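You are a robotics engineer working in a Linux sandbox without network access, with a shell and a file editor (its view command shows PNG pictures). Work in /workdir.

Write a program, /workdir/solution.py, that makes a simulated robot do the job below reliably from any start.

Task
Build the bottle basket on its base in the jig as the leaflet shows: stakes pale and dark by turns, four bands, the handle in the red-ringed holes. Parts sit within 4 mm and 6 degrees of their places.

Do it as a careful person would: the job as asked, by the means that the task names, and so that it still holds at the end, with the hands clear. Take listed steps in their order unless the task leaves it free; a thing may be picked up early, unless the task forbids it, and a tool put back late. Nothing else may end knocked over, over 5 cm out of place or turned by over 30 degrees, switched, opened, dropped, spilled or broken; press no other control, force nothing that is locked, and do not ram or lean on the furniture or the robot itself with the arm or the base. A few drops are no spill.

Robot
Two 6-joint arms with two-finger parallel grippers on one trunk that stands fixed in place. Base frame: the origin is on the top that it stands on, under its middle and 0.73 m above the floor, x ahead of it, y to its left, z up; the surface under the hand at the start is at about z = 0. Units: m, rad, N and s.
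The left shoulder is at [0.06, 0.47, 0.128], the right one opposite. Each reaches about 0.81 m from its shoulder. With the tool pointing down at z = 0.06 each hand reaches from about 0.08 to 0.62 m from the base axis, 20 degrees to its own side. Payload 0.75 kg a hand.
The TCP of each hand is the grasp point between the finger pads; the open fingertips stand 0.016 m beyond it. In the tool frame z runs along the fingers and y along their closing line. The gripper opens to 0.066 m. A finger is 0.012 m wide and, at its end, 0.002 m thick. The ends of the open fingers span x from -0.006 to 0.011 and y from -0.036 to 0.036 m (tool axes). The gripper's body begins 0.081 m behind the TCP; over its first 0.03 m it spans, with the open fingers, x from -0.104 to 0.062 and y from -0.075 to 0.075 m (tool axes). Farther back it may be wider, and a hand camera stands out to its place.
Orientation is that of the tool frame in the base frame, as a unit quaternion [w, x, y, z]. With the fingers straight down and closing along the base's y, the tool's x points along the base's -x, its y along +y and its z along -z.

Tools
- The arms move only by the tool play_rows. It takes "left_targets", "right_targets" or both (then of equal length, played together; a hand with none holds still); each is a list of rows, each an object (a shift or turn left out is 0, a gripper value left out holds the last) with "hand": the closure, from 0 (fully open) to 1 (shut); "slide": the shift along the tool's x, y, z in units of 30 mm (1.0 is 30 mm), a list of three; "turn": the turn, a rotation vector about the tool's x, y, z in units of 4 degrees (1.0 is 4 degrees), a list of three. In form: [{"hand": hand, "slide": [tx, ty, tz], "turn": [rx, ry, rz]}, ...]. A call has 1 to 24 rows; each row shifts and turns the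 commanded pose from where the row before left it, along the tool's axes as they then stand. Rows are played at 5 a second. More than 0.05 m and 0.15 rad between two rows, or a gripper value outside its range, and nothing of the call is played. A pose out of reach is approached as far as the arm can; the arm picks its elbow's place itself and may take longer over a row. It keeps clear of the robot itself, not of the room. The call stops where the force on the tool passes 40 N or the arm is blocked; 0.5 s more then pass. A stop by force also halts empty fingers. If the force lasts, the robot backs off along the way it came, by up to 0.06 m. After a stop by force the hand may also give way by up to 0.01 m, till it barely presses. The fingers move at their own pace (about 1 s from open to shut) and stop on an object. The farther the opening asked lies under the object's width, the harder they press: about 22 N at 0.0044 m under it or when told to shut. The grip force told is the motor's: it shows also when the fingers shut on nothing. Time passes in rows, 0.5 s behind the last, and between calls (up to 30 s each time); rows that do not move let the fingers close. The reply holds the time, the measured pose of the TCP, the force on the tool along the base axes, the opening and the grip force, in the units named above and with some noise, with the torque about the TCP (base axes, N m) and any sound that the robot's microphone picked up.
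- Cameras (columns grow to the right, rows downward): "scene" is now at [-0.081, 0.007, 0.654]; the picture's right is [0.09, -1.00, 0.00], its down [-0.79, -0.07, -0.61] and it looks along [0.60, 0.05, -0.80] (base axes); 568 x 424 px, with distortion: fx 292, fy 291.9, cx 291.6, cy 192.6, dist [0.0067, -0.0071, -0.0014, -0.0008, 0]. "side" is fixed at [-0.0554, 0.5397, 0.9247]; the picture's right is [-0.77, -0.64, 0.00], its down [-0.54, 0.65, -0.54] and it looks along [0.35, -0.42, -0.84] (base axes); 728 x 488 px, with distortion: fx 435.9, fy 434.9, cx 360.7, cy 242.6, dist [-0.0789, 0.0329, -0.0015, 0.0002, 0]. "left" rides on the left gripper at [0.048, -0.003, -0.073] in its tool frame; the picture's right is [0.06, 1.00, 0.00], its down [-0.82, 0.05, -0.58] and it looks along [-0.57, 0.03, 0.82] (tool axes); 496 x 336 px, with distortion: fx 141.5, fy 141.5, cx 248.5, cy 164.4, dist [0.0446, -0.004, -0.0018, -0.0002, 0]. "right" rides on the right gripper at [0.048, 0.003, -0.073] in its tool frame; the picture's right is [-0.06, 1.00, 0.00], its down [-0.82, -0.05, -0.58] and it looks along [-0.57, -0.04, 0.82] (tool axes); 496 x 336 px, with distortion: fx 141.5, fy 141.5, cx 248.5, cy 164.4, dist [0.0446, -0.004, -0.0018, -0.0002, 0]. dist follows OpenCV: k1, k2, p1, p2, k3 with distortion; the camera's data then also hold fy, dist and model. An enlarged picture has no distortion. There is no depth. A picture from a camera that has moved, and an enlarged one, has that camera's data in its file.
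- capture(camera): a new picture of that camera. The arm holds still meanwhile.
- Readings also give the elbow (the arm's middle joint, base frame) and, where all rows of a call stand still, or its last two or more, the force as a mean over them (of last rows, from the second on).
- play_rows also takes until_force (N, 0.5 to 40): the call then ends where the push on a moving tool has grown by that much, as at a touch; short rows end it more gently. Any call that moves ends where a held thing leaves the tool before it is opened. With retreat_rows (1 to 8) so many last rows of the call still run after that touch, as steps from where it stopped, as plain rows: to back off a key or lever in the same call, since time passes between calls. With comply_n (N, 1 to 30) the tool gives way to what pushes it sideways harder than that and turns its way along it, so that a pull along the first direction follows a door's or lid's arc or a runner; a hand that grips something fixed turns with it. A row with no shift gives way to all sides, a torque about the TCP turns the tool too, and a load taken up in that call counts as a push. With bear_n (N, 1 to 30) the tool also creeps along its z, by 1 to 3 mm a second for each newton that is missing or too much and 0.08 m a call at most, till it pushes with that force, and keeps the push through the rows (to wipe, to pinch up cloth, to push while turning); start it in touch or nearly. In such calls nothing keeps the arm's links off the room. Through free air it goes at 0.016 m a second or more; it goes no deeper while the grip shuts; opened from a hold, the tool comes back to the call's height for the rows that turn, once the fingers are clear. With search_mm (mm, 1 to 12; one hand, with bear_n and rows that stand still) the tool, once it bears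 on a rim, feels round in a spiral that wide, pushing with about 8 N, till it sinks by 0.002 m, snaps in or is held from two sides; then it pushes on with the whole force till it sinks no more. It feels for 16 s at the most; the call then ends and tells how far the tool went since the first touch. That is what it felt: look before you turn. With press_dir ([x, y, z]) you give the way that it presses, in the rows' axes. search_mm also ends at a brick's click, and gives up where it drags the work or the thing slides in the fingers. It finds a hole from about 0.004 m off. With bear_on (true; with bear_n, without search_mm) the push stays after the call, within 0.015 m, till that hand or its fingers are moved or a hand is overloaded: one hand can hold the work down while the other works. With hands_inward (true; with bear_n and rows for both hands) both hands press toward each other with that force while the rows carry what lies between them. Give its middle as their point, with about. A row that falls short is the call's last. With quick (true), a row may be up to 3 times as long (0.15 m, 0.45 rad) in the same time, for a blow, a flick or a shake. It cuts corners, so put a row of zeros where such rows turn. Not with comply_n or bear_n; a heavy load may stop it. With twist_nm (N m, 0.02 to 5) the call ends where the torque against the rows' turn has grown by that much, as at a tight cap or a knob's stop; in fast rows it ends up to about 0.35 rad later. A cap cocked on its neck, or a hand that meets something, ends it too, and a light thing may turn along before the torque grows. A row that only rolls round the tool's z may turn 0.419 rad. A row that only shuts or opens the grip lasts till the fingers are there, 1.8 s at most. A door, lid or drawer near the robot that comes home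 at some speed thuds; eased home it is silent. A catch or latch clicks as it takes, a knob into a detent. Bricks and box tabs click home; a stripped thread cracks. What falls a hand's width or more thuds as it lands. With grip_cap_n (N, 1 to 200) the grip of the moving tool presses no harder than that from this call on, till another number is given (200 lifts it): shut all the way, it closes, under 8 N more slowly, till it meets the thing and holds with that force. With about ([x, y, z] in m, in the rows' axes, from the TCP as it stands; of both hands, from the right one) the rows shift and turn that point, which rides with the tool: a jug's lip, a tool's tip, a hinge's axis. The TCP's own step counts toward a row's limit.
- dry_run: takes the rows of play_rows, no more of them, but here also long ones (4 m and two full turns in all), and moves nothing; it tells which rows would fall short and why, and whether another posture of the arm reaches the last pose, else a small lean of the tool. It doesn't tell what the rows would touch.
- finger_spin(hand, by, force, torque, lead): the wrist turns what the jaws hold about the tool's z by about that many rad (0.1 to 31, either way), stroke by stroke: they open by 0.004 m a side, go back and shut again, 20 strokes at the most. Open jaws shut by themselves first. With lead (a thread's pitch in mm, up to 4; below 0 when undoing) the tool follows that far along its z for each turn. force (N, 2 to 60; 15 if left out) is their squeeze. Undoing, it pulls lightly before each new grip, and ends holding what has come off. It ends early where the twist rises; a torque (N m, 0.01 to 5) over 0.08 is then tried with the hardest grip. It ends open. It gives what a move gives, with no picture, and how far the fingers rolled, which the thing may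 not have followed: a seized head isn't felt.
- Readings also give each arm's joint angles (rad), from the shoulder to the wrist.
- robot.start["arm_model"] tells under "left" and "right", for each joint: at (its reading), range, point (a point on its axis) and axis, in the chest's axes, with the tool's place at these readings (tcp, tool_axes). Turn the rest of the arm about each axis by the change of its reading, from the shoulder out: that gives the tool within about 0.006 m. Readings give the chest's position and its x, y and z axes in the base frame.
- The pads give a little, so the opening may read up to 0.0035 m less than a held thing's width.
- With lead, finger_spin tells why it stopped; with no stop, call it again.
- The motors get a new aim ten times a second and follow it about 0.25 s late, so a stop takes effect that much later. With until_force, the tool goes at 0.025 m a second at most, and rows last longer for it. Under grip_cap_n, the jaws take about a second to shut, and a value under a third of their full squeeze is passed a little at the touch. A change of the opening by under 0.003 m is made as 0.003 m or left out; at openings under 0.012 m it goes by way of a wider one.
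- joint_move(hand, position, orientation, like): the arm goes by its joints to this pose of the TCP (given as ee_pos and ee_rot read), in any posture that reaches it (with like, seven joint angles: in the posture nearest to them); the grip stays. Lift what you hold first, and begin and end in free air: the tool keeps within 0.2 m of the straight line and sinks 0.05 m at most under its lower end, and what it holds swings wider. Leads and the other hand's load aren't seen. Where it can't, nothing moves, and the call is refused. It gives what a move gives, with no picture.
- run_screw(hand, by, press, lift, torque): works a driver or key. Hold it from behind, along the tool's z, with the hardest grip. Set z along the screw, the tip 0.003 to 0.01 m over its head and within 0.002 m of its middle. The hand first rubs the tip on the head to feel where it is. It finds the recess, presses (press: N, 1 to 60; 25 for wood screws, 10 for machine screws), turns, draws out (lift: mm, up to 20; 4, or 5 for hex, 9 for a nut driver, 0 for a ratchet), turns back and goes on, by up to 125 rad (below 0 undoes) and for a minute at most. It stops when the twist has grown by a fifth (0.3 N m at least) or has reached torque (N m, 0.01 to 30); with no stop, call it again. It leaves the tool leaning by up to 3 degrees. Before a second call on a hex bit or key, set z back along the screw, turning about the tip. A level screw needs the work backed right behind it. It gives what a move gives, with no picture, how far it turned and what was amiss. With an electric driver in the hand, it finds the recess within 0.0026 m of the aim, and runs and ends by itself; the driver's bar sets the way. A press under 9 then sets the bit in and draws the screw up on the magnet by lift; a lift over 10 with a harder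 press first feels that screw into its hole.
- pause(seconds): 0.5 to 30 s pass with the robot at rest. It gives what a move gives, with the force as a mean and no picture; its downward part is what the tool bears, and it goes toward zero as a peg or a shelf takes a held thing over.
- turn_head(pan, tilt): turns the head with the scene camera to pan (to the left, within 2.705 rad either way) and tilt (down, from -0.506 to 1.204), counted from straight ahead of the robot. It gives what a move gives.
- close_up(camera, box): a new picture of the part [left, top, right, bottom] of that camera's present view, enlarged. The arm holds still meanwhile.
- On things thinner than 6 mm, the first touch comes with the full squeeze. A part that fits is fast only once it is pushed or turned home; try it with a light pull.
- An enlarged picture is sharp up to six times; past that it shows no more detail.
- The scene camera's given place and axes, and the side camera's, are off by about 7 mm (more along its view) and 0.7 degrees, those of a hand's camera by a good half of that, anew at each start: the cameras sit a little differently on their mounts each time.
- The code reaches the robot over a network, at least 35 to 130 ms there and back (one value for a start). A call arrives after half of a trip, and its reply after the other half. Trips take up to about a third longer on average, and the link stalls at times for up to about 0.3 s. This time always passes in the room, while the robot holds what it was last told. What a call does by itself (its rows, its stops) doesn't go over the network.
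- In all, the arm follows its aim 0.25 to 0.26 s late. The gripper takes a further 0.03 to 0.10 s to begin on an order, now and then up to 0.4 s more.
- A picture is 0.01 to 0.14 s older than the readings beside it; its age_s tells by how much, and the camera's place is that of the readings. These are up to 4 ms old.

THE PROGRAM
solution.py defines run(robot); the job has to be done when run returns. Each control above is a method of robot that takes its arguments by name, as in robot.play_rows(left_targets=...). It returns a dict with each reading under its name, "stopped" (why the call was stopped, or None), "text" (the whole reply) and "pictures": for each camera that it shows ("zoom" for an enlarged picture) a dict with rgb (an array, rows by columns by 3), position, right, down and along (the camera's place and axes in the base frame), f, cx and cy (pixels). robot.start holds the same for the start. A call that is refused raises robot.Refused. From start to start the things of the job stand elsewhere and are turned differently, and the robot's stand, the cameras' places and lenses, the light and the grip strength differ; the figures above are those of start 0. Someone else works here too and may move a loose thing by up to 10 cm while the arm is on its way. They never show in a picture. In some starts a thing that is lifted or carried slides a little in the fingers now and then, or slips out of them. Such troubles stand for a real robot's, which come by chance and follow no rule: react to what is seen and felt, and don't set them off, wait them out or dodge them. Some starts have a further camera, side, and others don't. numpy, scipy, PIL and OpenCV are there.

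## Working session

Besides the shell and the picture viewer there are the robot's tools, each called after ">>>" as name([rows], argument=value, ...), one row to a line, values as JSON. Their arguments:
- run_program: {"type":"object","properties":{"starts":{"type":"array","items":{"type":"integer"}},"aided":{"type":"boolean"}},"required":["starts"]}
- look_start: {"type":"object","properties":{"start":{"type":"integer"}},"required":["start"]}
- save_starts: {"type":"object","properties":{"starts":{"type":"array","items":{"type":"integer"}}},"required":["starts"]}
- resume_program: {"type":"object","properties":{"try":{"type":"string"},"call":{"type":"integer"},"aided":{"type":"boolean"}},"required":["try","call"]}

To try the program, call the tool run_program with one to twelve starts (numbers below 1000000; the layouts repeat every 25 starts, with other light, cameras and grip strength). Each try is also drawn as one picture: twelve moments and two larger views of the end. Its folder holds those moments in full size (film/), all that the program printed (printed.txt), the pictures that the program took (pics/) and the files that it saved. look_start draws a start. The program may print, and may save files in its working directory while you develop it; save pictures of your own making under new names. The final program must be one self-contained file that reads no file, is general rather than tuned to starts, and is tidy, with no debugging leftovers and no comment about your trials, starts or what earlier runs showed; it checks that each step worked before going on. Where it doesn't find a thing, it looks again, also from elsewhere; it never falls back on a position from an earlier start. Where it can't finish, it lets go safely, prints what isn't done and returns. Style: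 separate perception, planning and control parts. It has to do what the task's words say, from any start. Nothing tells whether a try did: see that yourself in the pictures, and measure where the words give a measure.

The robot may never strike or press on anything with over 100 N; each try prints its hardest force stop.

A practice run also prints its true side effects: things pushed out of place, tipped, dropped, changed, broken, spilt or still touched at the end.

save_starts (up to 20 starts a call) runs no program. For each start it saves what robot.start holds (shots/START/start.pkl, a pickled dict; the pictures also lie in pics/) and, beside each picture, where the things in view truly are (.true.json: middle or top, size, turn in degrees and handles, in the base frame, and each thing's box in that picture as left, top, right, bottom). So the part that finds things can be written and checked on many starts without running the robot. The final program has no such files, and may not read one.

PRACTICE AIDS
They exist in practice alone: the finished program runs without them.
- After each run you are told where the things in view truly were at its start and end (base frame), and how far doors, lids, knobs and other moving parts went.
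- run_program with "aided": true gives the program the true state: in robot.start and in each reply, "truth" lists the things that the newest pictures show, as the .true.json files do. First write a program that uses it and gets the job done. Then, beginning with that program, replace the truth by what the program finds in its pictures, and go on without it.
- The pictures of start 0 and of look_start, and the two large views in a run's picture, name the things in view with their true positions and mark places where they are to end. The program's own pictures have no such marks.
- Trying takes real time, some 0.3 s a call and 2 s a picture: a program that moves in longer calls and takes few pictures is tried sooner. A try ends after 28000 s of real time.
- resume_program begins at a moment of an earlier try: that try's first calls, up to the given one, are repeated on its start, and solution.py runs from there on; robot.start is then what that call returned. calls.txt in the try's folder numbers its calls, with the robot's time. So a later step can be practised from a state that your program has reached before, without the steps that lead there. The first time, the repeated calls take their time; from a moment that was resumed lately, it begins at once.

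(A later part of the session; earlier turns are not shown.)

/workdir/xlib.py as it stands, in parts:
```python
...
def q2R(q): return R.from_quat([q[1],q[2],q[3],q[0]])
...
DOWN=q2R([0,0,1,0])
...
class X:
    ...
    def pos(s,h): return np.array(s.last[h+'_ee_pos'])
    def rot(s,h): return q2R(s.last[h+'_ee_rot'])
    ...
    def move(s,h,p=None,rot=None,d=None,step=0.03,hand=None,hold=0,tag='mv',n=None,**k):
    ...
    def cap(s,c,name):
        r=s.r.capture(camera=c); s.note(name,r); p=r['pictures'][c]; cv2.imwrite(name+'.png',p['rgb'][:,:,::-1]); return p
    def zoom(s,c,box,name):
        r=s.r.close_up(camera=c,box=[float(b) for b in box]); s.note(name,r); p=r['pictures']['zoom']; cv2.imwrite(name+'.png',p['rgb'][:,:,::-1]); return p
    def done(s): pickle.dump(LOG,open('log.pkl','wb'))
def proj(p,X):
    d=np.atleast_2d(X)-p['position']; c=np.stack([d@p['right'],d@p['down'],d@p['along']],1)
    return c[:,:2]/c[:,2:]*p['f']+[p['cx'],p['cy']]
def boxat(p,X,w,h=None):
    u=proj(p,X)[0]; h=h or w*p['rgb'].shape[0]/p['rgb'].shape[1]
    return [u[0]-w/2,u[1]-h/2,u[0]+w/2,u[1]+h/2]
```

```bash
cd /workdir; cat > mont.py <<'E'
import sys,glob
from PIL import Image, ImageDraw
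def mont(files,out='v/a.png',cols=3,w=None,label=True):
    ims=[Image.open(f).convert('RGB') for f in files]
    if w: ims=[i.resize((w,int(i.height*w/i.width)),Image.LANCZOS) for i in ims]
    W=max(i.width for i in ims);H=max(i.height for i in ims)
    M=Image.new('RGB',(W*min(cols,len(ims)),H*((len(ims)+cols-1)//cols)))
    for k,(i,f) in enumerate(zip(ims,files)):
        if label: ImageDraw.Draw(i).text((3,3),f.split('/')[-1],fill=(255,0,255))
        M.paste(i,((k%cols)*W,(k//cols)*H))
    M.save(out)
if __name__=='__main__':
    d=sys.argv[1]; cols=int(sys.argv[2]); w=int(sys.argv[3]) or None
    mont([f for n in sys.argv[4:] for f in sorted(glob.glob(f'{d}/{n}.png'))],cols=cols,w=w)
E
d=$(ls -d runs/* | tail -1); cat $d/printed.txt | cut -c1-170; python3 mont.py $d 3 568 'sc_*' 'si_*'
```

```text
jm t 1.6 pos [0.2008 0.3482 0.2779] err mm [ 0.8 -1.8 -2.1] deg [0.5 0.3 0.1] F [1.8, -3.4, 3.1] op 0.066 0.1  
jm t 3.5 pos [ 0.2036 -0.2946  0.2737] err mm [ 3.6  5.4 -6.3] deg [-1.3  1.  -0.1] F [-1.1, -1.6, -3.0] op 0.066 0.1 stopped (right hand): the arm was blocked (upper arm
mv t 5.3 pos [ 0.2038 -0.2944  0.2741] err mm [ 3.8  5.6 -5.9] deg [-1.3  1.  -0.1] F [-0.4, -0.6, -2.5] op 0.066 0.0  
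mv t 6.0 pos [ 0.2038 -0.2943  0.2742] err mm [ 3.8  5.7 -5.8] deg [-1.3  0.9 -0.1] F [-0.8, -1.0, -2.9] op 0.066 0.3  
mv t 9.2 pos [ 0.3604 -0.0056  0.1595] err mm [  0.4  -5.6 -10.5] deg [-1.4  0.8 -0.1] F [-4.0, -7.1, -1.2] op 0.066 0.0  
clock: 9.2
left_ee_pos: [0.2008, 0.3485, 0.2775]
left_ee_rot: [-0.003, -0.001, 1.0, 0.004]
left_contact_force: [-0.1, 0.8, -1.3]
left_moment: [-0.03, 0.04, -0.01]
left_opening: 0.066
left_gripper_force: 0.0
left_joint angles: [0.714, -0.548, 0.0, 1.909, 0.0, 1.791, 0.716]
left_elbow: [-0.0201, 0.5388, 0.415]
right_ee_pos: [0.3604, -0.0056, 0.1595]
right_ee_rot: [-0.007, 0.001, 1.0, -0.012]
right_contact_force: [-4.0, -7.1, -1.2]
right_moment: [0.06, -0.04, 0.1]
right_opening: 0.066
right_gripper_force: 0.0
right_joint angles: [0.997, 0.923, 0.0, 0.314, 0.0, 1.932, 0.998]
right_elbow: [0.2089, -0.239, 0.261]
right hand out of reach, approached as far as the arm can: row 12 (row 12: the arm is stretched; short by 0.011 m and 0.0 rad)
right joints allow a turn about the tool's z of: [1.92, -4.014]
chest position: [0.0001, 0.0, 0.128]
chest axes: [[1.0, 0.0, 0.0], [0.0, 1.0, 0.0], [0.0, 0.0, 1.0]]
head pan, tilt: [0.089, 0.92]
hardest press of base, trunk or arm so far: 33 N
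stops so far: 1
mv t 10.6 pos [ 0.3604 -0.0054  0.1596] err mm [  0.4  -5.4 -10.4] deg [-1.4  0.8 -0.1] F [-4.3, -6.9, -1.8] op 0.066 0.1  
s0+1 t 11.7 pos [ 0.3605 -0.0046  0.1591] err mm [ -1.   -4.6 -10.9] deg [-1.4  0.8 -0.1] F [-0.7, -3.3, -0.4] op 0.066 0.0  
s0+1 t 12.4 pos [ 0.3605 -0.0045  0.159 ] err mm [ -2.5  -4.5 -11. ] deg [-1.4  0.8 -0.1] F [-1.3, -0.7, 0.3] op 0.066 0.1  
s0+1 t 13.2 pos [ 0.3606 -0.0045  0.159 ] err mm [ -3.9  -4.5 -11. ] deg [-1.4  0.8 -0.1] F [-2.7, -3.6, -0.2] op 0.066 0.1  
s0+1 t 14.0 pos [ 0.3606 -0.0045  0.159 ] err mm [ -5.4  -4.5 -11. ] deg [-1.4  0.8 -0.1] F [-3.3, -3.5, -0.4] op 0.066 0.1  
s0+1 t 14.8 pos [ 0.3607 -0.0045  0.159 ] err mm [ -6.8  -4.5 -11. ] deg [-1.4  0.8 -0.1] F [-1.9, -3.1, 0.0] op 0.066 0.1  
s0+1 t 15.6 pos [ 0.3608 -0.0044  0.1589] err mm [ -8.2  -4.4 -11.1] deg [-1.4  0.8 -0.1] F [-2.3, -0.7, 0.5] op 0.066 0.0  
s0-1 t 16.4 pos [ 0.3608 -0.0045  0.1589] err mm [ -6.7  -4.5 -11.1] deg [-1.4  0.8 -0.1] F [-2.1, -3.8, 0.2] op 0.066 0.1  
s0-1 t 17.4 pos [ 0.3613 -0.0038  0.1532] err mm [ -4.7  -3.8 -16.8] deg [-1.6  1.  -0.1] F [2.7, 4.7, 0.9] op 0.066 0.0  
s0-1 t 18.1 pos [ 0.3608 -0.0046  0.147 ] err mm [ -3.7  -4.6 -23. ] deg [-2.2  1.3 -0.1] F [6.2, 9.6, 0.9] op 0.066 0.1  
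s0-1 t 18.9 pos [ 0.3605 -0.0051  0.1469] err mm [ -2.5  -5.1 -23.1] deg [-2.2  1.4 -0.1] F [7.0, 11.1, 1.6] op 0.066 0.1  
s0-1 t 19.7 pos [ 0.3602 -0.0055  0.1469] err mm [ -1.3  -5.5 -23.1] deg [-2.2  1.3 -0.1] F [7.1, 10.2, 1.1] op 0.066 0.1  
s0-1 t 20.5 pos [ 0.3598 -0.0062  0.1466] err mm [ -0.2  -6.2 -23.4] deg [-2.2  1.3 -0.1] F [8.1, 11.7, 1.6] op 0.066 0.1  
s1+1 t 21.3 pos [ 0.3584 -0.0063  0.1485] err mm [ -1.6  -7.8 -21.5] deg [-2.3  1.4 -0.1] F [-0.7, -3.3, -2.4] op 0.066 0.2  
s1+1 t 22.1 pos [ 0.358  -0.0055  0.1555] err mm [ -2.   -8.5 -14.5] deg [-1.7  1.  -0.1] F [-3.7, -7.9, -3.0] op 0.066 0.2  
s1+1 t 22.9 pos [ 0.3574 -0.0038  0.1588] err mm [ -2.6  -8.3 -11.2] deg [-1.4  0.8 -0.1] F [-4.3, -8.3, -1.9] op 0.066 0.1  
s1+1 t 23.6 pos [ 0.3571 -0.0027  0.1595] err mm [ -2.9  -8.7 -10.5] deg [-1.3  0.8 -0.1] F [-4.4, -7.1, -2.1] op 0.066 0.0  
s1+1 t 24.4 pos [ 0.3566 -0.0015  0.1578] err mm [ -3.4  -9.  -12.2] deg [-1.4  0.8 -0.1] F [-3.8, -5.4, -1.4] op 0.066 0.2  
s1+1 t 25.2 pos [ 0.3565 -0.0014  0.1578] err mm [ -3.5 -10.4 -12.2] deg [-1.4  0.8 -0.1] F [-3.6, -4.9, -0.9] op 0.066 0.1  
s1-1 t 26.1 pos [ 0.3564 -0.0015  0.146 ] err mm [ -3.6  -9.  -24. ] deg [-2.2  1.3 -0.1] F [5.9, 9.1, 0.9] op 0.066 0.0  
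s1-1 t 26.9 pos [ 0.3558 -0.0025  0.1462] err mm [ -4.2  -8.5 -23.8] deg [-2.2  1.3 -0.1] F [7.3, 10.7, 2.0] op 0.066 0.0  
s1-1 t 27.7 pos [ 0.3552 -0.0036  0.1457] err mm [ -4.8  -8.1 -24.3] deg [-2.2  1.3 -0.1] F [7.5, 10.3, 2.2] op 0.066 0.1  
s1-1 t 28.5 pos [ 0.3545 -0.0043  0.1461] err mm [ -5.5  -7.3 -23.9] deg [-2.2  1.3 -0.1] F [7.8, 12.9, 2.0] op 0.066 0.0  
s1-1 t 29.2 pos [ 0.3536 -0.0061  0.146 ] err mm [ -6.4  -7.6 -24. ] deg [-2.2  1.3 -0.1] F [7.2, 13.1, 2.1] op 0.066 0.0  
s1-1 t 30.0 pos [ 0.3535 -0.0064  0.146 ] err mm [ -6.5  -6.4 -24. ] deg [-2.2  1.3 -0.1] F [7.8, 13.8, 3.0] op 0.066 0.0  
s2+1 t 30.8 pos [ 0.3528 -0.0076  0.1462] err mm [ -7.2  -7.6 -25.3] deg [-2.5  1.5 -0.1] F [0.4, 2.4, -2.3] op 0.066 0.1  
s2+1 t 31.6 pos [ 0.3524 -0.0082  0.148 ] err mm [ -7.6  -8.2 -25. ] deg [-2.6  1.5 -0.1] F [-0.3, -0.4, -3.6] op 0.066 0.1  
s2+1 t 32.4 pos [ 0.3523 -0.0079  0.1514] err mm [ -7.7  -7.9 -23.1] deg [-2.3  1.4 -0.1] F [-2.1, -3.0, -3.0] op 0.066 0.1  
s2+1 t 33.2 pos [ 0.3526 -0.008   0.1573] err mm [ -7.4  -8.  -18.7] deg [-1.9  1.1 -0.1] F [-4.4, -6.6, -3.5] op 0.066 0.1  
s2+1 t 34.0 pos [ 0.3522 -0.0084  0.1591] err mm [ -7.8  -8.4 -18.4] deg [-1.9  1.1 -0.1] F [-4.1, -4.8, -3.0] op 0.066 0.0  
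s2+1 t 34.7 pos [ 0.3525 -0.0083  0.1648] err mm [ -7.5  -8.3 -14.2] deg [-1.5  0.9 -0.1] F [-6.6, -9.1, -3.2] op 0.066 0.0  
s2-1 t 35.5 pos [ 0.3526 -0.0083  0.165 ] err mm [ -7.4  -8.3 -12.5] deg [-1.5  0.9 -0.1] F [-6.0, -9.4, -3.0] op 0.066 0.0  
s2-1 t 36.3 pos [ 0.3532 -0.0074  0.1602] err mm [ -6.8  -7.4 -15.8] deg [-1.5  0.9 -0.1] F [4.0, 7.6, 3.0] op 0.066 0.0  
s2-1 t 37.1 pos [ 0.3538 -0.0067  0.1593] err mm [ -6.2  -6.7 -15.2] deg [-1.5  0.8 -0.1] F [4.3, 6.8, 2.6] op 0.066 0.0  
s2-1 t 38.1 pos [ 0.3534 -0.0075  0.1515] err mm [ -6.6  -7.5 -21.5] deg [-2.1  1.3 -0.1] F [1.7, 4.6, -0.5] op 0.066 0.1  
s2-1 t 38.9 pos [ 0.3534 -0.0075  0.1485] err mm [ -6.6  -7.5 -23. ] deg [-2.2  1.4 -0.1] F [7.7, 12.9, 2.4] op 0.066 0.1  
s2-1 t 39.6 pos [ 0.3538 -0.0069  0.147 ] err mm [ -6.2  -6.9 -23. ] deg [-2.2  1.4 -0.1] F [8.7, 12.8, 2.3] op 0.066 0.0  
grip t 40.8 pos [ 0.3537 -0.007   0.1469] err mm [ -6.3  -7.  -23.1] deg [-2.1  1.3 -0.1] F [8.5, 12.7, 2.2] op 0.046 0.2  
grip t 41.9 pos [ 0.3537 -0.0071  0.1469] err mm [ -6.3  -7.1 -23.1] deg [-1.9  1.3 -0.1] F [8.5, 12.1, 2.4] op 0.026 0.1  
grip t 43.0 pos [ 0.3525 -0.0089  0.1558] err mm [ -7.5  -8.9 -14.2] deg [-1.9  1.3 -0.1] F [-5.6, -8.9, -3.9] op 0.01 0.1  
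grip t 44.1 pos [ 0.3526 -0.0088  0.1558] err mm [ -7.4  -8.8 -14.2] deg [-1.9  1.1 -0.1] F [-2.8, -3.2, -1.7] op 0.0 17.4  
grip t 45.3 pos [ 0.3527 -0.0088  0.1559] err mm [ -7.3  -8.8 -14.1] deg [-1.9  1.1 -0.1] F [-2.9, -4.5, -2.5] op 0.026 0.1  
mv t 48.6 pos [ 0.353  -0.0093  0.1503] err mm [ -7.   -9.3 -19.7] deg [-2.2  1.4 -0.5] F [-0.6, -0.6, -0.4] op 0.026 0.0  
```

View /workdir/v/a.png

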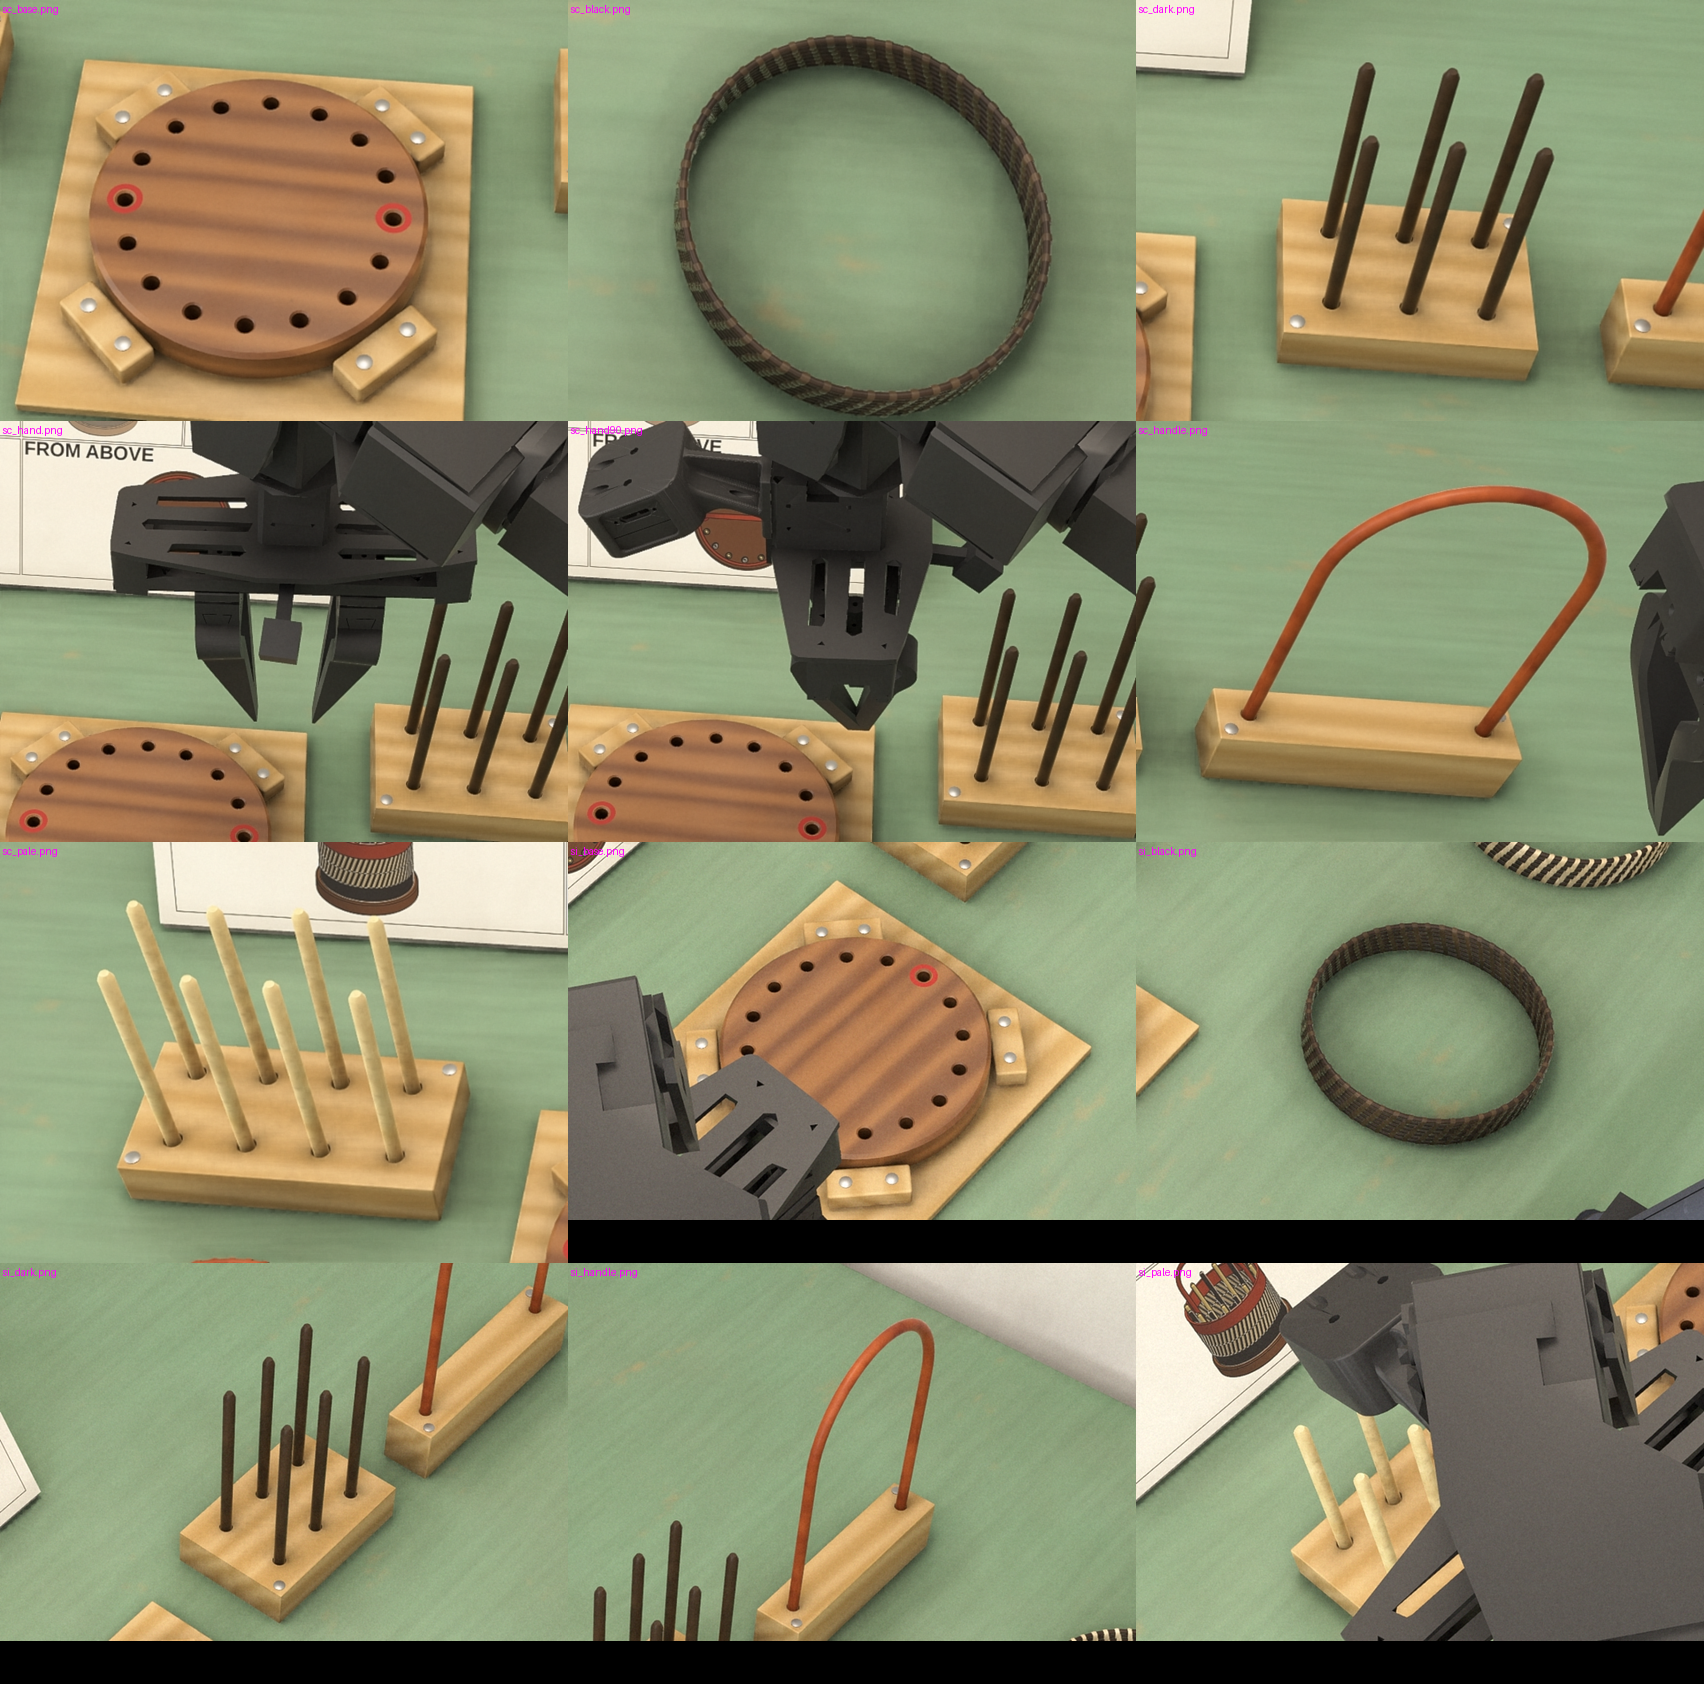

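```bash
cd /workdir; d=runs/003_start0; python3 -c "
import pickle
L=pickle.load(open('$d/log.pkl','rb'))
print(L[1][1]['stopped']); print(L[1][1]['text']); print(L[1][1].keys())
print([l[1].keys() for l in L if l[0]=='mv'][2])
"; python3 mont.py $d 3 568 'r_*'
```

```text
stopped (right hand): the arm was blocked (upper arm on something outside); the commanded pose is now the measured one
clock: 3.5
left_ee_pos: [0.2006, 0.3485, 0.2775]
left_ee_rot: [-0.003, -0.001, 1.0, 0.004]
left_contact_force: [-1.9, 0.4, -0.2]
left_moment: [-0.02, 0.01, -0.03]
left_opening: 0.066
left_gripper_force: 0.0
left_joint angles: [0.714, -0.548, 0.0, 1.911, 0.0, 1.791, 0.716]
left_elbow: [-0.0201, 0.5388, 0.415]
right_ee_pos: [0.2036, -0.2946, 0.2737]
right_ee_rot: [-0.009, 0.001, 1.0, -0.011]
right_contact_force: [-1.1, -1.6, -3.0]
right_moment: [-0.03, 0.06, -0.02]
right_opening: 0.066
right_gripper_force: 0.1
right_joint angles: [0.887, -0.407, 0.0, 1.822, 0.0, 1.756, 0.887]
right_elbow: [0.02, -0.519, 0.427]
the right upper arm leant on something, up to 34 N
chest position: [0.0001, 0.0, 0.128]
chest axes: [[1.0, -0.0001, 0.0], [0.0001, 1.0, 0.0], [0.0, 0.0, 1.0]]
head pan, tilt: [0.089, 0.92]
hardest press of base, trunk or arm so far: 33 N
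stops so far: 1
stopped (right hand): the arm was blocked (upper arm on something outside); the commanded pose is now the measured one
dict_keys(['stopped', 'text', 'clock', 'left_ee_pos', 'left_ee_rot', 'left_contact_force', 'left_moment', 'left_opening', 'left_gripper_force', 'left_joint angles', 'left_elbow', 'right_ee_pos', 'right_ee_rot', 'right_contact_force', 'right_moment', 'right_opening', 'right_gripper_force', 'right_joint angles', 'right_elbow', 'the right upper arm leant on something, up to 34 N', 'chest position', 'chest axes', 'head pan, tilt', 'hardest press of base, trunk or arm so far', 'stops so far', 'stopped (right hand)', 'truth'])
dict_keys(['stopped', 'text', 'clock', 'left_ee_pos', 'left_ee_rot', 'left_contact_force', 'left_moment', 'left_opening', 'left_gripper_force', 'left_joint angles', 'left_elbow', 'right_ee_pos', 'right_ee_rot', 'right_contact_force', 'right_moment', 'right_opening', 'right_gripper_force', 'right_joint angles', 'right_elbow', 'right hand out of reach, approached as far as the arm can', "right joints allow a turn about the tool's z of", 'chest position', 'chest axes', 'head pan, tilt', 'hardest press of base, trunk or arm so far', 'stops so far', 'truth'])
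```

View /workdir/v/a.png

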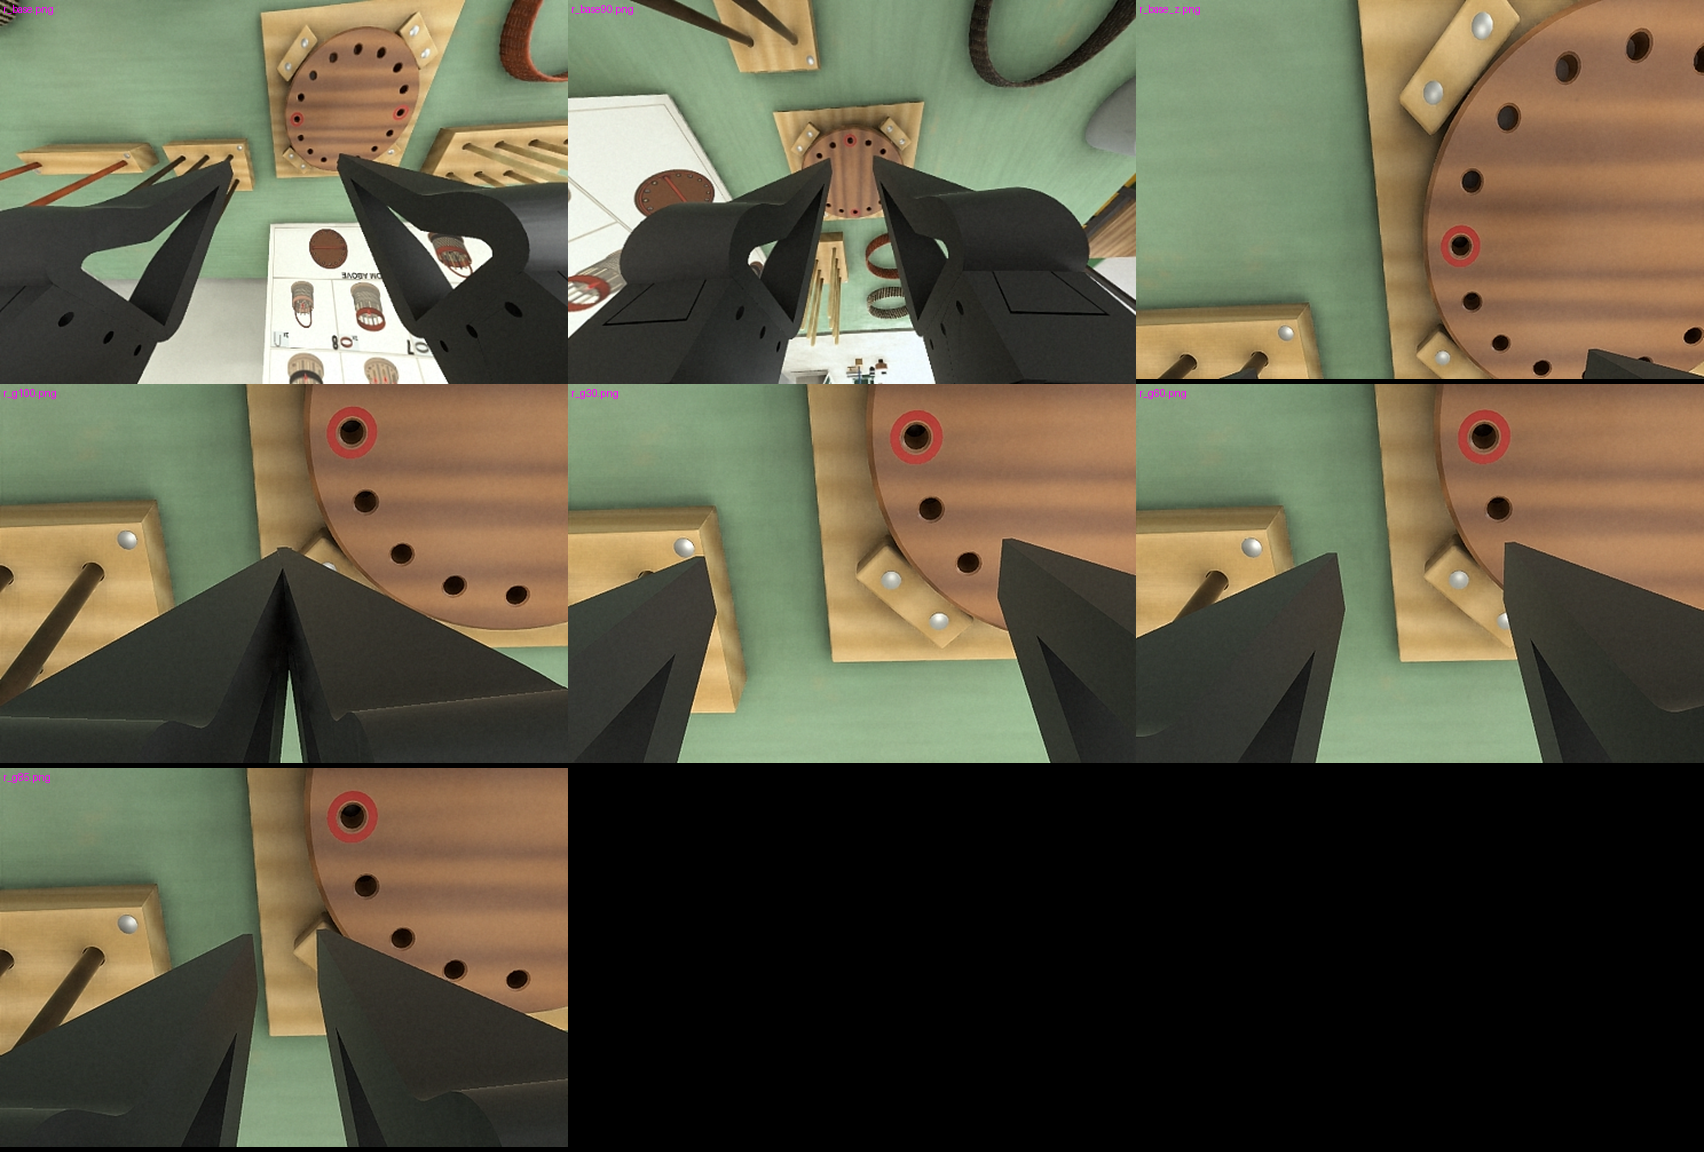

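```bash
cd /workdir; cat > g1.py <<'E'
from xlib import *
from scipy.optimize import least_squares
d='runs/003_start0/'
L=pickle.load(open(d+'log.pkl','rb'))
def pic(n):
    for l in L:
        if l[0]==n:
            p=dict(list(l[3].values())[0]); p['rgb']=cv2.imread(d+n+'.png')[:,:,::-1]; return p
def ray(p,u):
    v=p['along']+p['right']*(u[0]-p['cx'])/p['f']+p['down']*(u[1]-p['cy'])/p['f']; return v/np.linalg.norm(v)
def tri(obs):
    A=np.zeros((3,3));b=np.zeros(3)
    for p,u in obs:
        v=ray(p,u);M=np.eye(3)-np.outer(v,v);A+=M;b+=M@p['position']
    X=np.linalg.solve(A,b); return X,[np.linalg.norm(np.cross(ray(p,u),X-p['position'])) for p,u in obs]
def blobs(p,th=60):
    g=p['rgb'][:,:,0]; n,lab,st,c=cv2.connectedComponentsWithStats((g<th).astype(np.uint8))
    return [(c[i],st[i,4]) for i in range(1,n) if 30<st[i,4]<900]
if __name__=='__main__':
    for n in ['sc_base','si_base']:
        p=pic(n); print(n,p['f'],p['rgb'].shape); print([(c.round(1).tolist(),a) for c,a in blobs(p,75)])
    sc=pic('sc_dark'); si=pic('si_dark'); k=si['rgb'].shape[1]/568
    # tops
    for a,b in [((232,66),(287,165)),((315,72),(326,131)),((400,77),(363,97)),((234,139),(229,131)),((322,145),(268,97)),((410,151),(306,64))]: pass
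    for a,b in [((232,64),(229,129)),((315,70),(268,95)),((400,75),(306,62)),((234,137),(287,163)),((322,143),(326,129)),((410,149),(363,95))]:
        print('top',tri([(sc,a),(si,np.array(b)*k)]))
    for a,b in [((193,233),(226,264)),((268,238),(262,231)),((343,243),(298,201)),((196,304),(279,298)),((273,309),(316,264)),((351,314),(350,231))]:
        print('foot',tri([(sc,a),(si,np.array(b)*k)]))
    print('screw',tri([(sc,(162,322)),(si,np.array((279,322))*k)]))
    sc=pic('sc_handle'); si=pic('si_handle')
    for a,b in [((113,295),(225,345)),((348,310),(333,242)),((95,308),(228,360))]:
        print('hfoot',tri([(sc,a),(si,np.array(b)*k)]))
    sc=pic('sc_base'); si=pic('si_base')
    for a,b in [((393,218),(355,134)),((386,176),(319,119)),((359,140),(278,115)),((319,114),(239,124)),((270,103),(206,145)),((220,107),(185,174)),((380,262),(382,160)),((347,297),(394,193)),((299,320),(391,228)),((244,325),(371,259)),((192,312),(338,281)),((151,283),(297,292))]:
        print('hole',tri([(sc,a),(si,np.array(b)*k)]))
    for a,b in [((84,60),(0,0)),((473,86),(269,39))][1:]: print('corner',tri([(sc,a),(si,np.array(b)*k)]))
    for a,b in [((407,330),(436,180)),((364,362),(442,216)),((122,344),(323,337)),((88,306),(277,341)),((382,105),(254,91)),((424,144),(296,88))]: print('screw',tri([(sc,a),(si,np.array(b)*k)]))
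E
python3 g1.py | sed 's/np.float64//g; s/np.int32//g' | cut -c1-600
```

```text
sc_base 1751.1 (421, 568, 3)
[([270.7, 103.3], (138)), ([220.6, 107.6], (149)), ([319.0, 114.5], (145)), ([175.6, 126.8], (142)), ([359.2, 139.7], (150)), ([141.7, 158.7], (155)), ([418.0, 166.0], (32)), ([385.3, 176.1], (162)), ([124.5, 199.4], (158)), ([392.8, 219.0], (163)), ([127.4, 243.1], (171)), ([379.7, 261.8], (174)), ([150.8, 283.0], (179)), ([346.9, 297.5], (181)), ([192.0, 311.9], (197)), ([360.8, 337.5], (438)), ([299.1, 320.1], (197)), ([151.4, 342.9], (275)), ([244.4, 325.1], (192)), ([122.2, 419.6], (57))]
si_base 2619.8 (485, 728, 3)
[([48.4, 41.9], (469)), ([356.5, 147.8], (152)), ([408.6, 152.3], (157)), ([305.9, 159.5], (154)), ([455.2, 172.6], (155)), ([264.2, 186.1], (159)), ([92.9, 211.3], (35)), ([101.5, 210.5], (274)), ([489.2, 205.9], (159)), ([237.2, 223.9], (177)), ([111.3, 322.6], (282)), ([505.4, 247.7], (161)), ([229.4, 267.0], (152)), ([543.5, 284.8], (127)), ([47.1, 289.5], (318)), ([501.0, 292.0], (178)), ([147.3, 308.3], (65)), ([244.9, 310.1], (41)), ([189.3, 338.3], (285)), ([475.6, 331.7], (180)), ([433.0, 360.8], (184)), ([313.9, 364.8], (42)), ([379.9, 374.0], (180)), ([419.1, 412.1], (91)), ([250.8,
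top (array([ 0.4348, -0.0911,  0.1391]), [(0.0021927844840851653), (0.0021927844840852677)])
top (array([ 0.4346, -0.1248,  0.1391]), [(0.0020672038348970596), (0.002067203834897153)])
top (array([ 0.4349, -0.159 ,  0.1387]), [(0.002303774946641645), (0.0023037749466417214)])
top (array([ 0.3947, -0.0908,  0.1393]), [(0.0017875153169838837), (0.00178751531698392)])
top (array([ 0.395 , -0.1252,  0.1384]), [(0.0021523683650862533), (0.0021523683650863227)])
top (array([ 0.3959, -0.1598,  0.1372]), [(0.002197864499437578), (0.0021978644994376257)])
foot (array([ 0.4338, -0.0908,  0.0311]), [(0.0018480606241016997), (0.0018480606241016934)])
foot (array([ 0.4341, -0.1249,  0.0308]), [(0.0019665904181194816), (0.001966590418119571)])
foot (array([ 0.4335, -0.1585,  0.0305]), [(0.0027597167770844833), (0.002759716777084672)])
foot (array([ 0.3951, -0.0918,  0.0288]), [(0.0017328511475768577), (0.0017328511475769954)])
foot (array([ 0.3942, -0.1255,  0.0299]), [(0.0019428888636062482), (0.001942888863606231)])
foot (array([ 0.3953, -0.16  ,  0.0286]), [(0.002073825676377459), (0.0020738256763773843)])
screw (array([ 0.383 , -0.0766,  0.0301]), [(0.0014945619642081794), (0.0014945619642081837)])
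hfoot (array([ 0.3947, -0.233 ,  0.0404]), [(0.002368375049855343), (0.002368375049855328)])
hfoot (array([ 0.3942, -0.3487,  0.0424]), [(0.002371047331733427), (0.002371047331733487)])
hfoot (array([ 0.3849, -0.2226,  0.0417]), [(0.002066072623735967), (0.0020660726237358724)])
hole (array([0.3498, 0.0024, 0.0326]), [(0.0013464603141412335), (0.0013464603141411379)])
hole (array([0.3717, 0.0068, 0.0324]), [(0.0016043716987601496), (0.0016043716987601624)])
hole (array([0.39  , 0.0198, 0.0333]), [(0.0013687336486261277), (0.0013687336486259724)])
hole (array([0.402 , 0.0387, 0.0344]), [(0.0015434421803506239), (0.0015434421803506729)])
hole (array([0.4062, 0.0612, 0.0347]), [(0.0014595236134524094), (0.0014595236134523465)])
hole (array([0.4018, 0.0833, 0.0351]), [(0.0013202675402766476), (0.0013202675402766274)])
hole (array([0.3275, 0.0066, 0.0319]), [(0.0010084885514909298), (0.0010084885514908234)])
hole (array([0.3092, 0.0193, 0.0314]), [(0.0010073803400096626), (0.0010073803400097224)])
hole (array([0.2962, 0.0382, 0.0316]), [(0.0009411489204604626), (0.0009411489204603301)])
hole (array([0.2918, 0.0606, 0.0318]), [(0.0007957103848286136), (0.0007957103848285447)])
hole (array([0.296 , 0.0826, 0.0323]), [(0.0006156076183600675), (0.000615607618360088)])
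hole (array([0.3082, 0.1015, 0.0327]), [(0.0008548464904691356), (0.0008548464904692661)])
corner (array([ 0.4397, -0.0306,  0.0145]), [(0.0023826214581862872), (0.00238262145818627)])
screw (array([ 0.3003, -0.0067,  0.0235]), [(0.000976047302786179), (0.0009760473027861448)])
screw (array([0.2832, 0.0102, 0.0238]), [(0.0009913965813068304), (0.000991396581306811)])
screw (array([0.283 , 0.1105, 0.0248]), [(0.0003328694732836123), (0.00033286947328351856)])
screw (array([0.2997, 0.1275, 0.0249]), [(0.0005036515707113796), (0.0005036515707114489)])
screw (array([0.4152, 0.0111, 0.0266]), [(0.002127358751784581), (0.0021273587517845957)])
screw (array([ 0.4015, -0.0095,  0.019 ]), [(0.001203341736150041), (0.0012033417361502095)])
```

```bash
cd /workdir; cat >> xlib.py <<'E'
def ori(az,tilt): return R.from_euler('z',az,degrees=True)*R.from_euler('y',-tilt,degrees=True)*DOWN
SH={'left':np.array([0.06,0.47,0.128]),'right':np.array([0.06,-0.47,0.128])}
def azim(h,p): return np.degrees(np.arctan2(p[1]-SH[h][1],p[0]-SH[h][0]))
def ray(p,u):
    v=p['along']+p['right']*(u[0]-p['cx'])/p['f']+p['down']*(u[1]-p['cy'])/p['f']; return v/np.linalg.norm(v)
E
cat > e2.py <<'E'
def run(robot):
    x=X(robot); S=robot.start['pictures']
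    B=np.array([0.355,0.06,0.026])
    def camnow(h):
        c=dict(S[h]); R0=q2R(robot.start[h+'_ee_rot']); T=x.rot(h)*R0.inv()
        c['position']=T.apply(S[h]['position']-robot.start[h+'_ee_pos'])+x.pos(h)
        for k in ('right','down','along'): c[k]=T.apply(S[h][k])
        return c
    def zb(h,name):
        c=camnow(h); a=np.radians(np.arange(16)*22.5); u=proj(c,B+0.075*np.stack([np.cos(a),np.sin(a),0*a],1))
        lo=np.maximum(u.min(0),0); hi=np.minimum(u.max(0),[495,335]); x.zoom(h,[lo[0],lo[1],hi[0],hi[1]],name)
    x.move('left',p=[0.25,0.35,0.25]); 
    for h in ('right','left'):
        az=azim(h,B); u=np.array([np.cos(np.radians(az)),np.sin(np.radians(az)),0])
        x.move(h,p=B+[0,0,0.19]-0.05*u,rot=ori(az,40),hand=0.7); 
        x.move(h,p=B+[0,0,0.13]+0.04*u); x.cap(h,h+'_full'); zb(h,h+'_0')
        x.zoom('scene',boxat(S['scene'],B+[0,0,0.08],140),'sc_'+h)
        k=1
        for ax in range(3):
            for sg in (1,-1):
                for i in range(4):
                    d=[u,np.cross([0,0,1],u),np.array([0,0,1.])][ax]*sg*0.002; x.move(h,d=d,tag='s%d%+d'%(ax,sg)); 
                    if i%2: zb(h,h+'_%d'%k); k+=1
        for daz,t,dp in [(20,40,[0,0,0.13]),(-20,40,[0,0,0.13]),(0,40,[0,0,0.13]),(0,25,[0,0,0.13]),(0,55,[0,0,0.13])]:
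            x.move(h,p=B+dp,rot=ori(az+daz,t)); zb(h,h+'_%d'%k); k+=1
        x.move(h,p=B+[0,0,0.19]-0.05*u,rot=ori(az,40))
        P=np.array([0.40,-0.159,0.18]) if h=='right' else np.array([0.40,0.311,0.18])
        az=azim(h,P); x.move(h,p=P,rot=ori(az,40)); x.cap(h,h+'_rack')
    x.done()
E
cat xlib.py e2.py > solution.py
```

```text
(no output)
```

>>> run_program(starts=[0])

```text
start 0: the program ran to its end; ended at 71 s after 109 calls; force stops 0; side effects: none; picture: runs/004_start0/film.png
truly, at the start (base frame, m): pale stake middle [0.4, 0.311, 0.069], turned -90.0 degrees; pale stake middle [0.44, 0.311, 0.069], turned -90.0 degrees; pale stake middle [0.4, 0.277, 0.069], turned -90.0 degrees; pale stake middle [0.44, 0.277, 0.069], turned -90.0 degrees; pale stake middle [0.4, 0.243, 0.069], turned -90.0 degrees; pale stake middle [0.441, 0.242, 0.069], turned -90.0 degrees; pale stake middle [0.399, 0.208, 0.069], turned -90.0 degrees; pale stake middle [0.44, 0.209, 0.069], turned -90.0 degrees; dark stake middle [0.4, -0.091, 0.069], turned -90.0 degrees; dark stake middle [0.44, -0.091, 0.069], turned -90.0 degrees; dark stake middle [0.4, -0.125, 0.069], turned -90.0 degrees; dark stake middle [0.44, -0.125, 0.069], turned -90.0 degrees; dark stake middle [0.4, -0.159, 0.069], turned -90.0 degrees; dark stake middle [0.44, -0.159, 0.069], turned -90.0 degrees; black woven band middle [0.164, -0.105, 0.012], turned -83.0 degrees; striped woven band middle [0.273, 0.474, 0.012], turned 179.0 degrees
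truly, at the end (base frame, m): pale stake middle [0.4, 0.311, 0.069], turned -90.0 degrees; pale stake middle [0.44, 0.311, 0.069], turned -90.0 degrees; pale stake middle [0.4, 0.277, 0.069], turned -90.0 degrees; pale stake middle [0.44, 0.277, 0.069], turned -90.0 degrees; pale stake middle [0.4, 0.243, 0.069], turned -90.0 degrees; pale stake middle [0.441, 0.242, 0.069], turned -90.0 degrees; pale stake middle [0.399, 0.208, 0.069], turned -90.0 degrees; pale stake middle [0.44, 0.209, 0.069], turned -90.0 degrees; dark stake middle [0.4, -0.091, 0.069], turned -90.0 degrees; dark stake middle [0.44, -0.091, 0.069], turned -90.0 degrees; dark stake middle [0.4, -0.125, 0.069], turned -90.0 degrees; dark stake middle [0.44, -0.125, 0.069], turned -90.0 degrees; dark stake middle [0.4, -0.159, 0.069], turned -90.0 degrees; dark stake middle [0.44, -0.159, 0.069], turned -90.0 degrees; black woven band middle [0.164, -0.105, 0.012], turned -83.0 degrees; striped woven band middle [0.273, 0.474, 0.012], turned 179.0 degrees
2.7, -6.8, 0.4] op 0.0204 0.0  
s1+1 t 50.3 pos [0.3822 0.0282 0.1488] err mm [-1.  -2.8 -7.2] deg [ 0.6  0.5 -0.1] F [3.7, -6.8, -0.4] op 0.0204 0.0  
s1+1 t 51.1 pos [0.3835 0.0291 0.1488] err mm [-1.4 -3.1 -7.2] deg [ 0.6  0.5 -0.1] F [2.8, -6.3, 0.0] op 0.0204 0.1  
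s1-1 t 52.0 pos [0.3842 0.0294 0.149 ] err mm [ 1.  -1.6 -7. ] deg [ 0.6  0.4 -0.2] F [4.1, -5.4, 0.8] op 0.0204 0.1  
s1-1 t 52.7 pos [0.3846 0.0298 0.149 ] err mm [ 3.  -0.1 -7. ] deg [0.6 0.3 0.1] F [4.7, -4.4, 0.1] op 0.0204 0.0  
s1-1 t 53.6 pos [0.3827 0.0286 0.149 ] err mm [ 2.7 -0.1 -7. ] deg [0.6 0.3 0.1] F [4.8, -6.3, 0.4] op 0.0204 0.1  
s1-1 t 54.4 pos [0.3808 0.0272 0.1491] err mm [ 2.4 -0.3 -6.9] deg [0.6 0.3 0.1] F [3.0, -3.5, -0.4] op 0.0204 0.0  
s2+1 t 55.3 pos [0.3799 0.027  0.149 ] err mm [ 1.5 -0.5 -9. ] deg [0.7 0.4 0.1] F [2.6, -2.5, -1.3] op 0.0204 0.0  
s2+1 t 56.1 pos [0.3794 0.0277 0.1498] err mm [  1.    0.2 -10.2] deg [0.8 0.4 0.2] F [3.3, -3.1, -2.4] op 0.0204 0.1  
s2+1 t 56.9 pos [0.3788 0.0283 0.149 ] err mm [  0.4   0.8 -13. ] deg [1.1 0.6 0.1] F [0.2, -1.3, -3.2] op 0.0204 0.1  
s2+1 t 57.7 pos [0.3783 0.0288 0.1495] err mm [ -0.1   1.3 -14.5] deg [1.3 0.8 0.1] F [0.4, 0.4, -4.6] op 0.0204 0.1  
s2-1 t 58.6 pos [0.3785 0.029  0.1504] err mm [  0.1   1.5 -11.6] deg [1.2 0.7 0.1] F [1.3, -1.7, -2.2] op 0.0204 0.0  
s2-1 t 59.4 pos [0.3791 0.0282 0.1515] err mm [ 0.7  0.7 -8.5] deg [0.9 0.4 0.1] F [1.6, -2.3, -1.1] op 0.0204 0.1  
s2-1 t 60.2 pos [0.3794 0.0275 0.1523] err mm [ 1.  -0.  -5.7] deg [0.6 0.3 0.1] F [2.6, -3.4, 0.1] op 0.0204 0.1  
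s2-1 t 61.0 pos [0.3799 0.0269 0.1531] err mm [ 1.5 -0.6 -2.9] deg [0.4 0.1 0.1] F [3.1, -3.2, 0.1] op 0.0204 0.0  
mv t 62.3 pos [0.3567 0.0585 0.1506] err mm [ 1.7 -1.5 -5.4] deg [ 0.2  0.1 -0.2] F [4.1, -5.7, 0.4] op 0.0204 0.0  
mv t 64.0 pos [0.3523 0.0625 0.1538] err mm [-2.7  2.5 -2.2] deg [ 0.  -0.3 -0.1] F [-4.6, 4.3, -1.4] op 0.0204 0.0  
mv t 65.2 pos [0.3569 0.059  0.1493] err mm [ 1.9 -1.  -6.7] deg [ 0.5  0.3 -0.1] F [5.0, -5.3, 0.0] op 0.0204 0.0  
mv t 66.3 pos [0.355  0.0628 0.1548] err mm [ 0.   2.8 -1.2] deg [-0.1 -0.2 -0.4] F [-3.7, 5.4, -0.9] op 0.0204 0.1  
mv t 67.8 pos [0.3573 0.0598 0.1503] err mm [ 2.3 -0.2 -5.7] deg [0.8 0.4 0.4] F [4.3, -5.8, -0.8] op 0.0204 0.0  
mv t 69.1 pos [0.326  0.1011 0.2061] err mm [ 0.2  0.5 -9.9] deg [0.9 0.4 0.1] F [0.0, 1.1, -3.0] op 0.0204 0.0  
mv t 71.2 pos [0.4026 0.3081 0.1792] err mm [ 2.6 -2.9 -0.8] deg [-0.6  0.6 -0. ] F [5.2, -3.1, 1.4] op 0.0204 0.0
```

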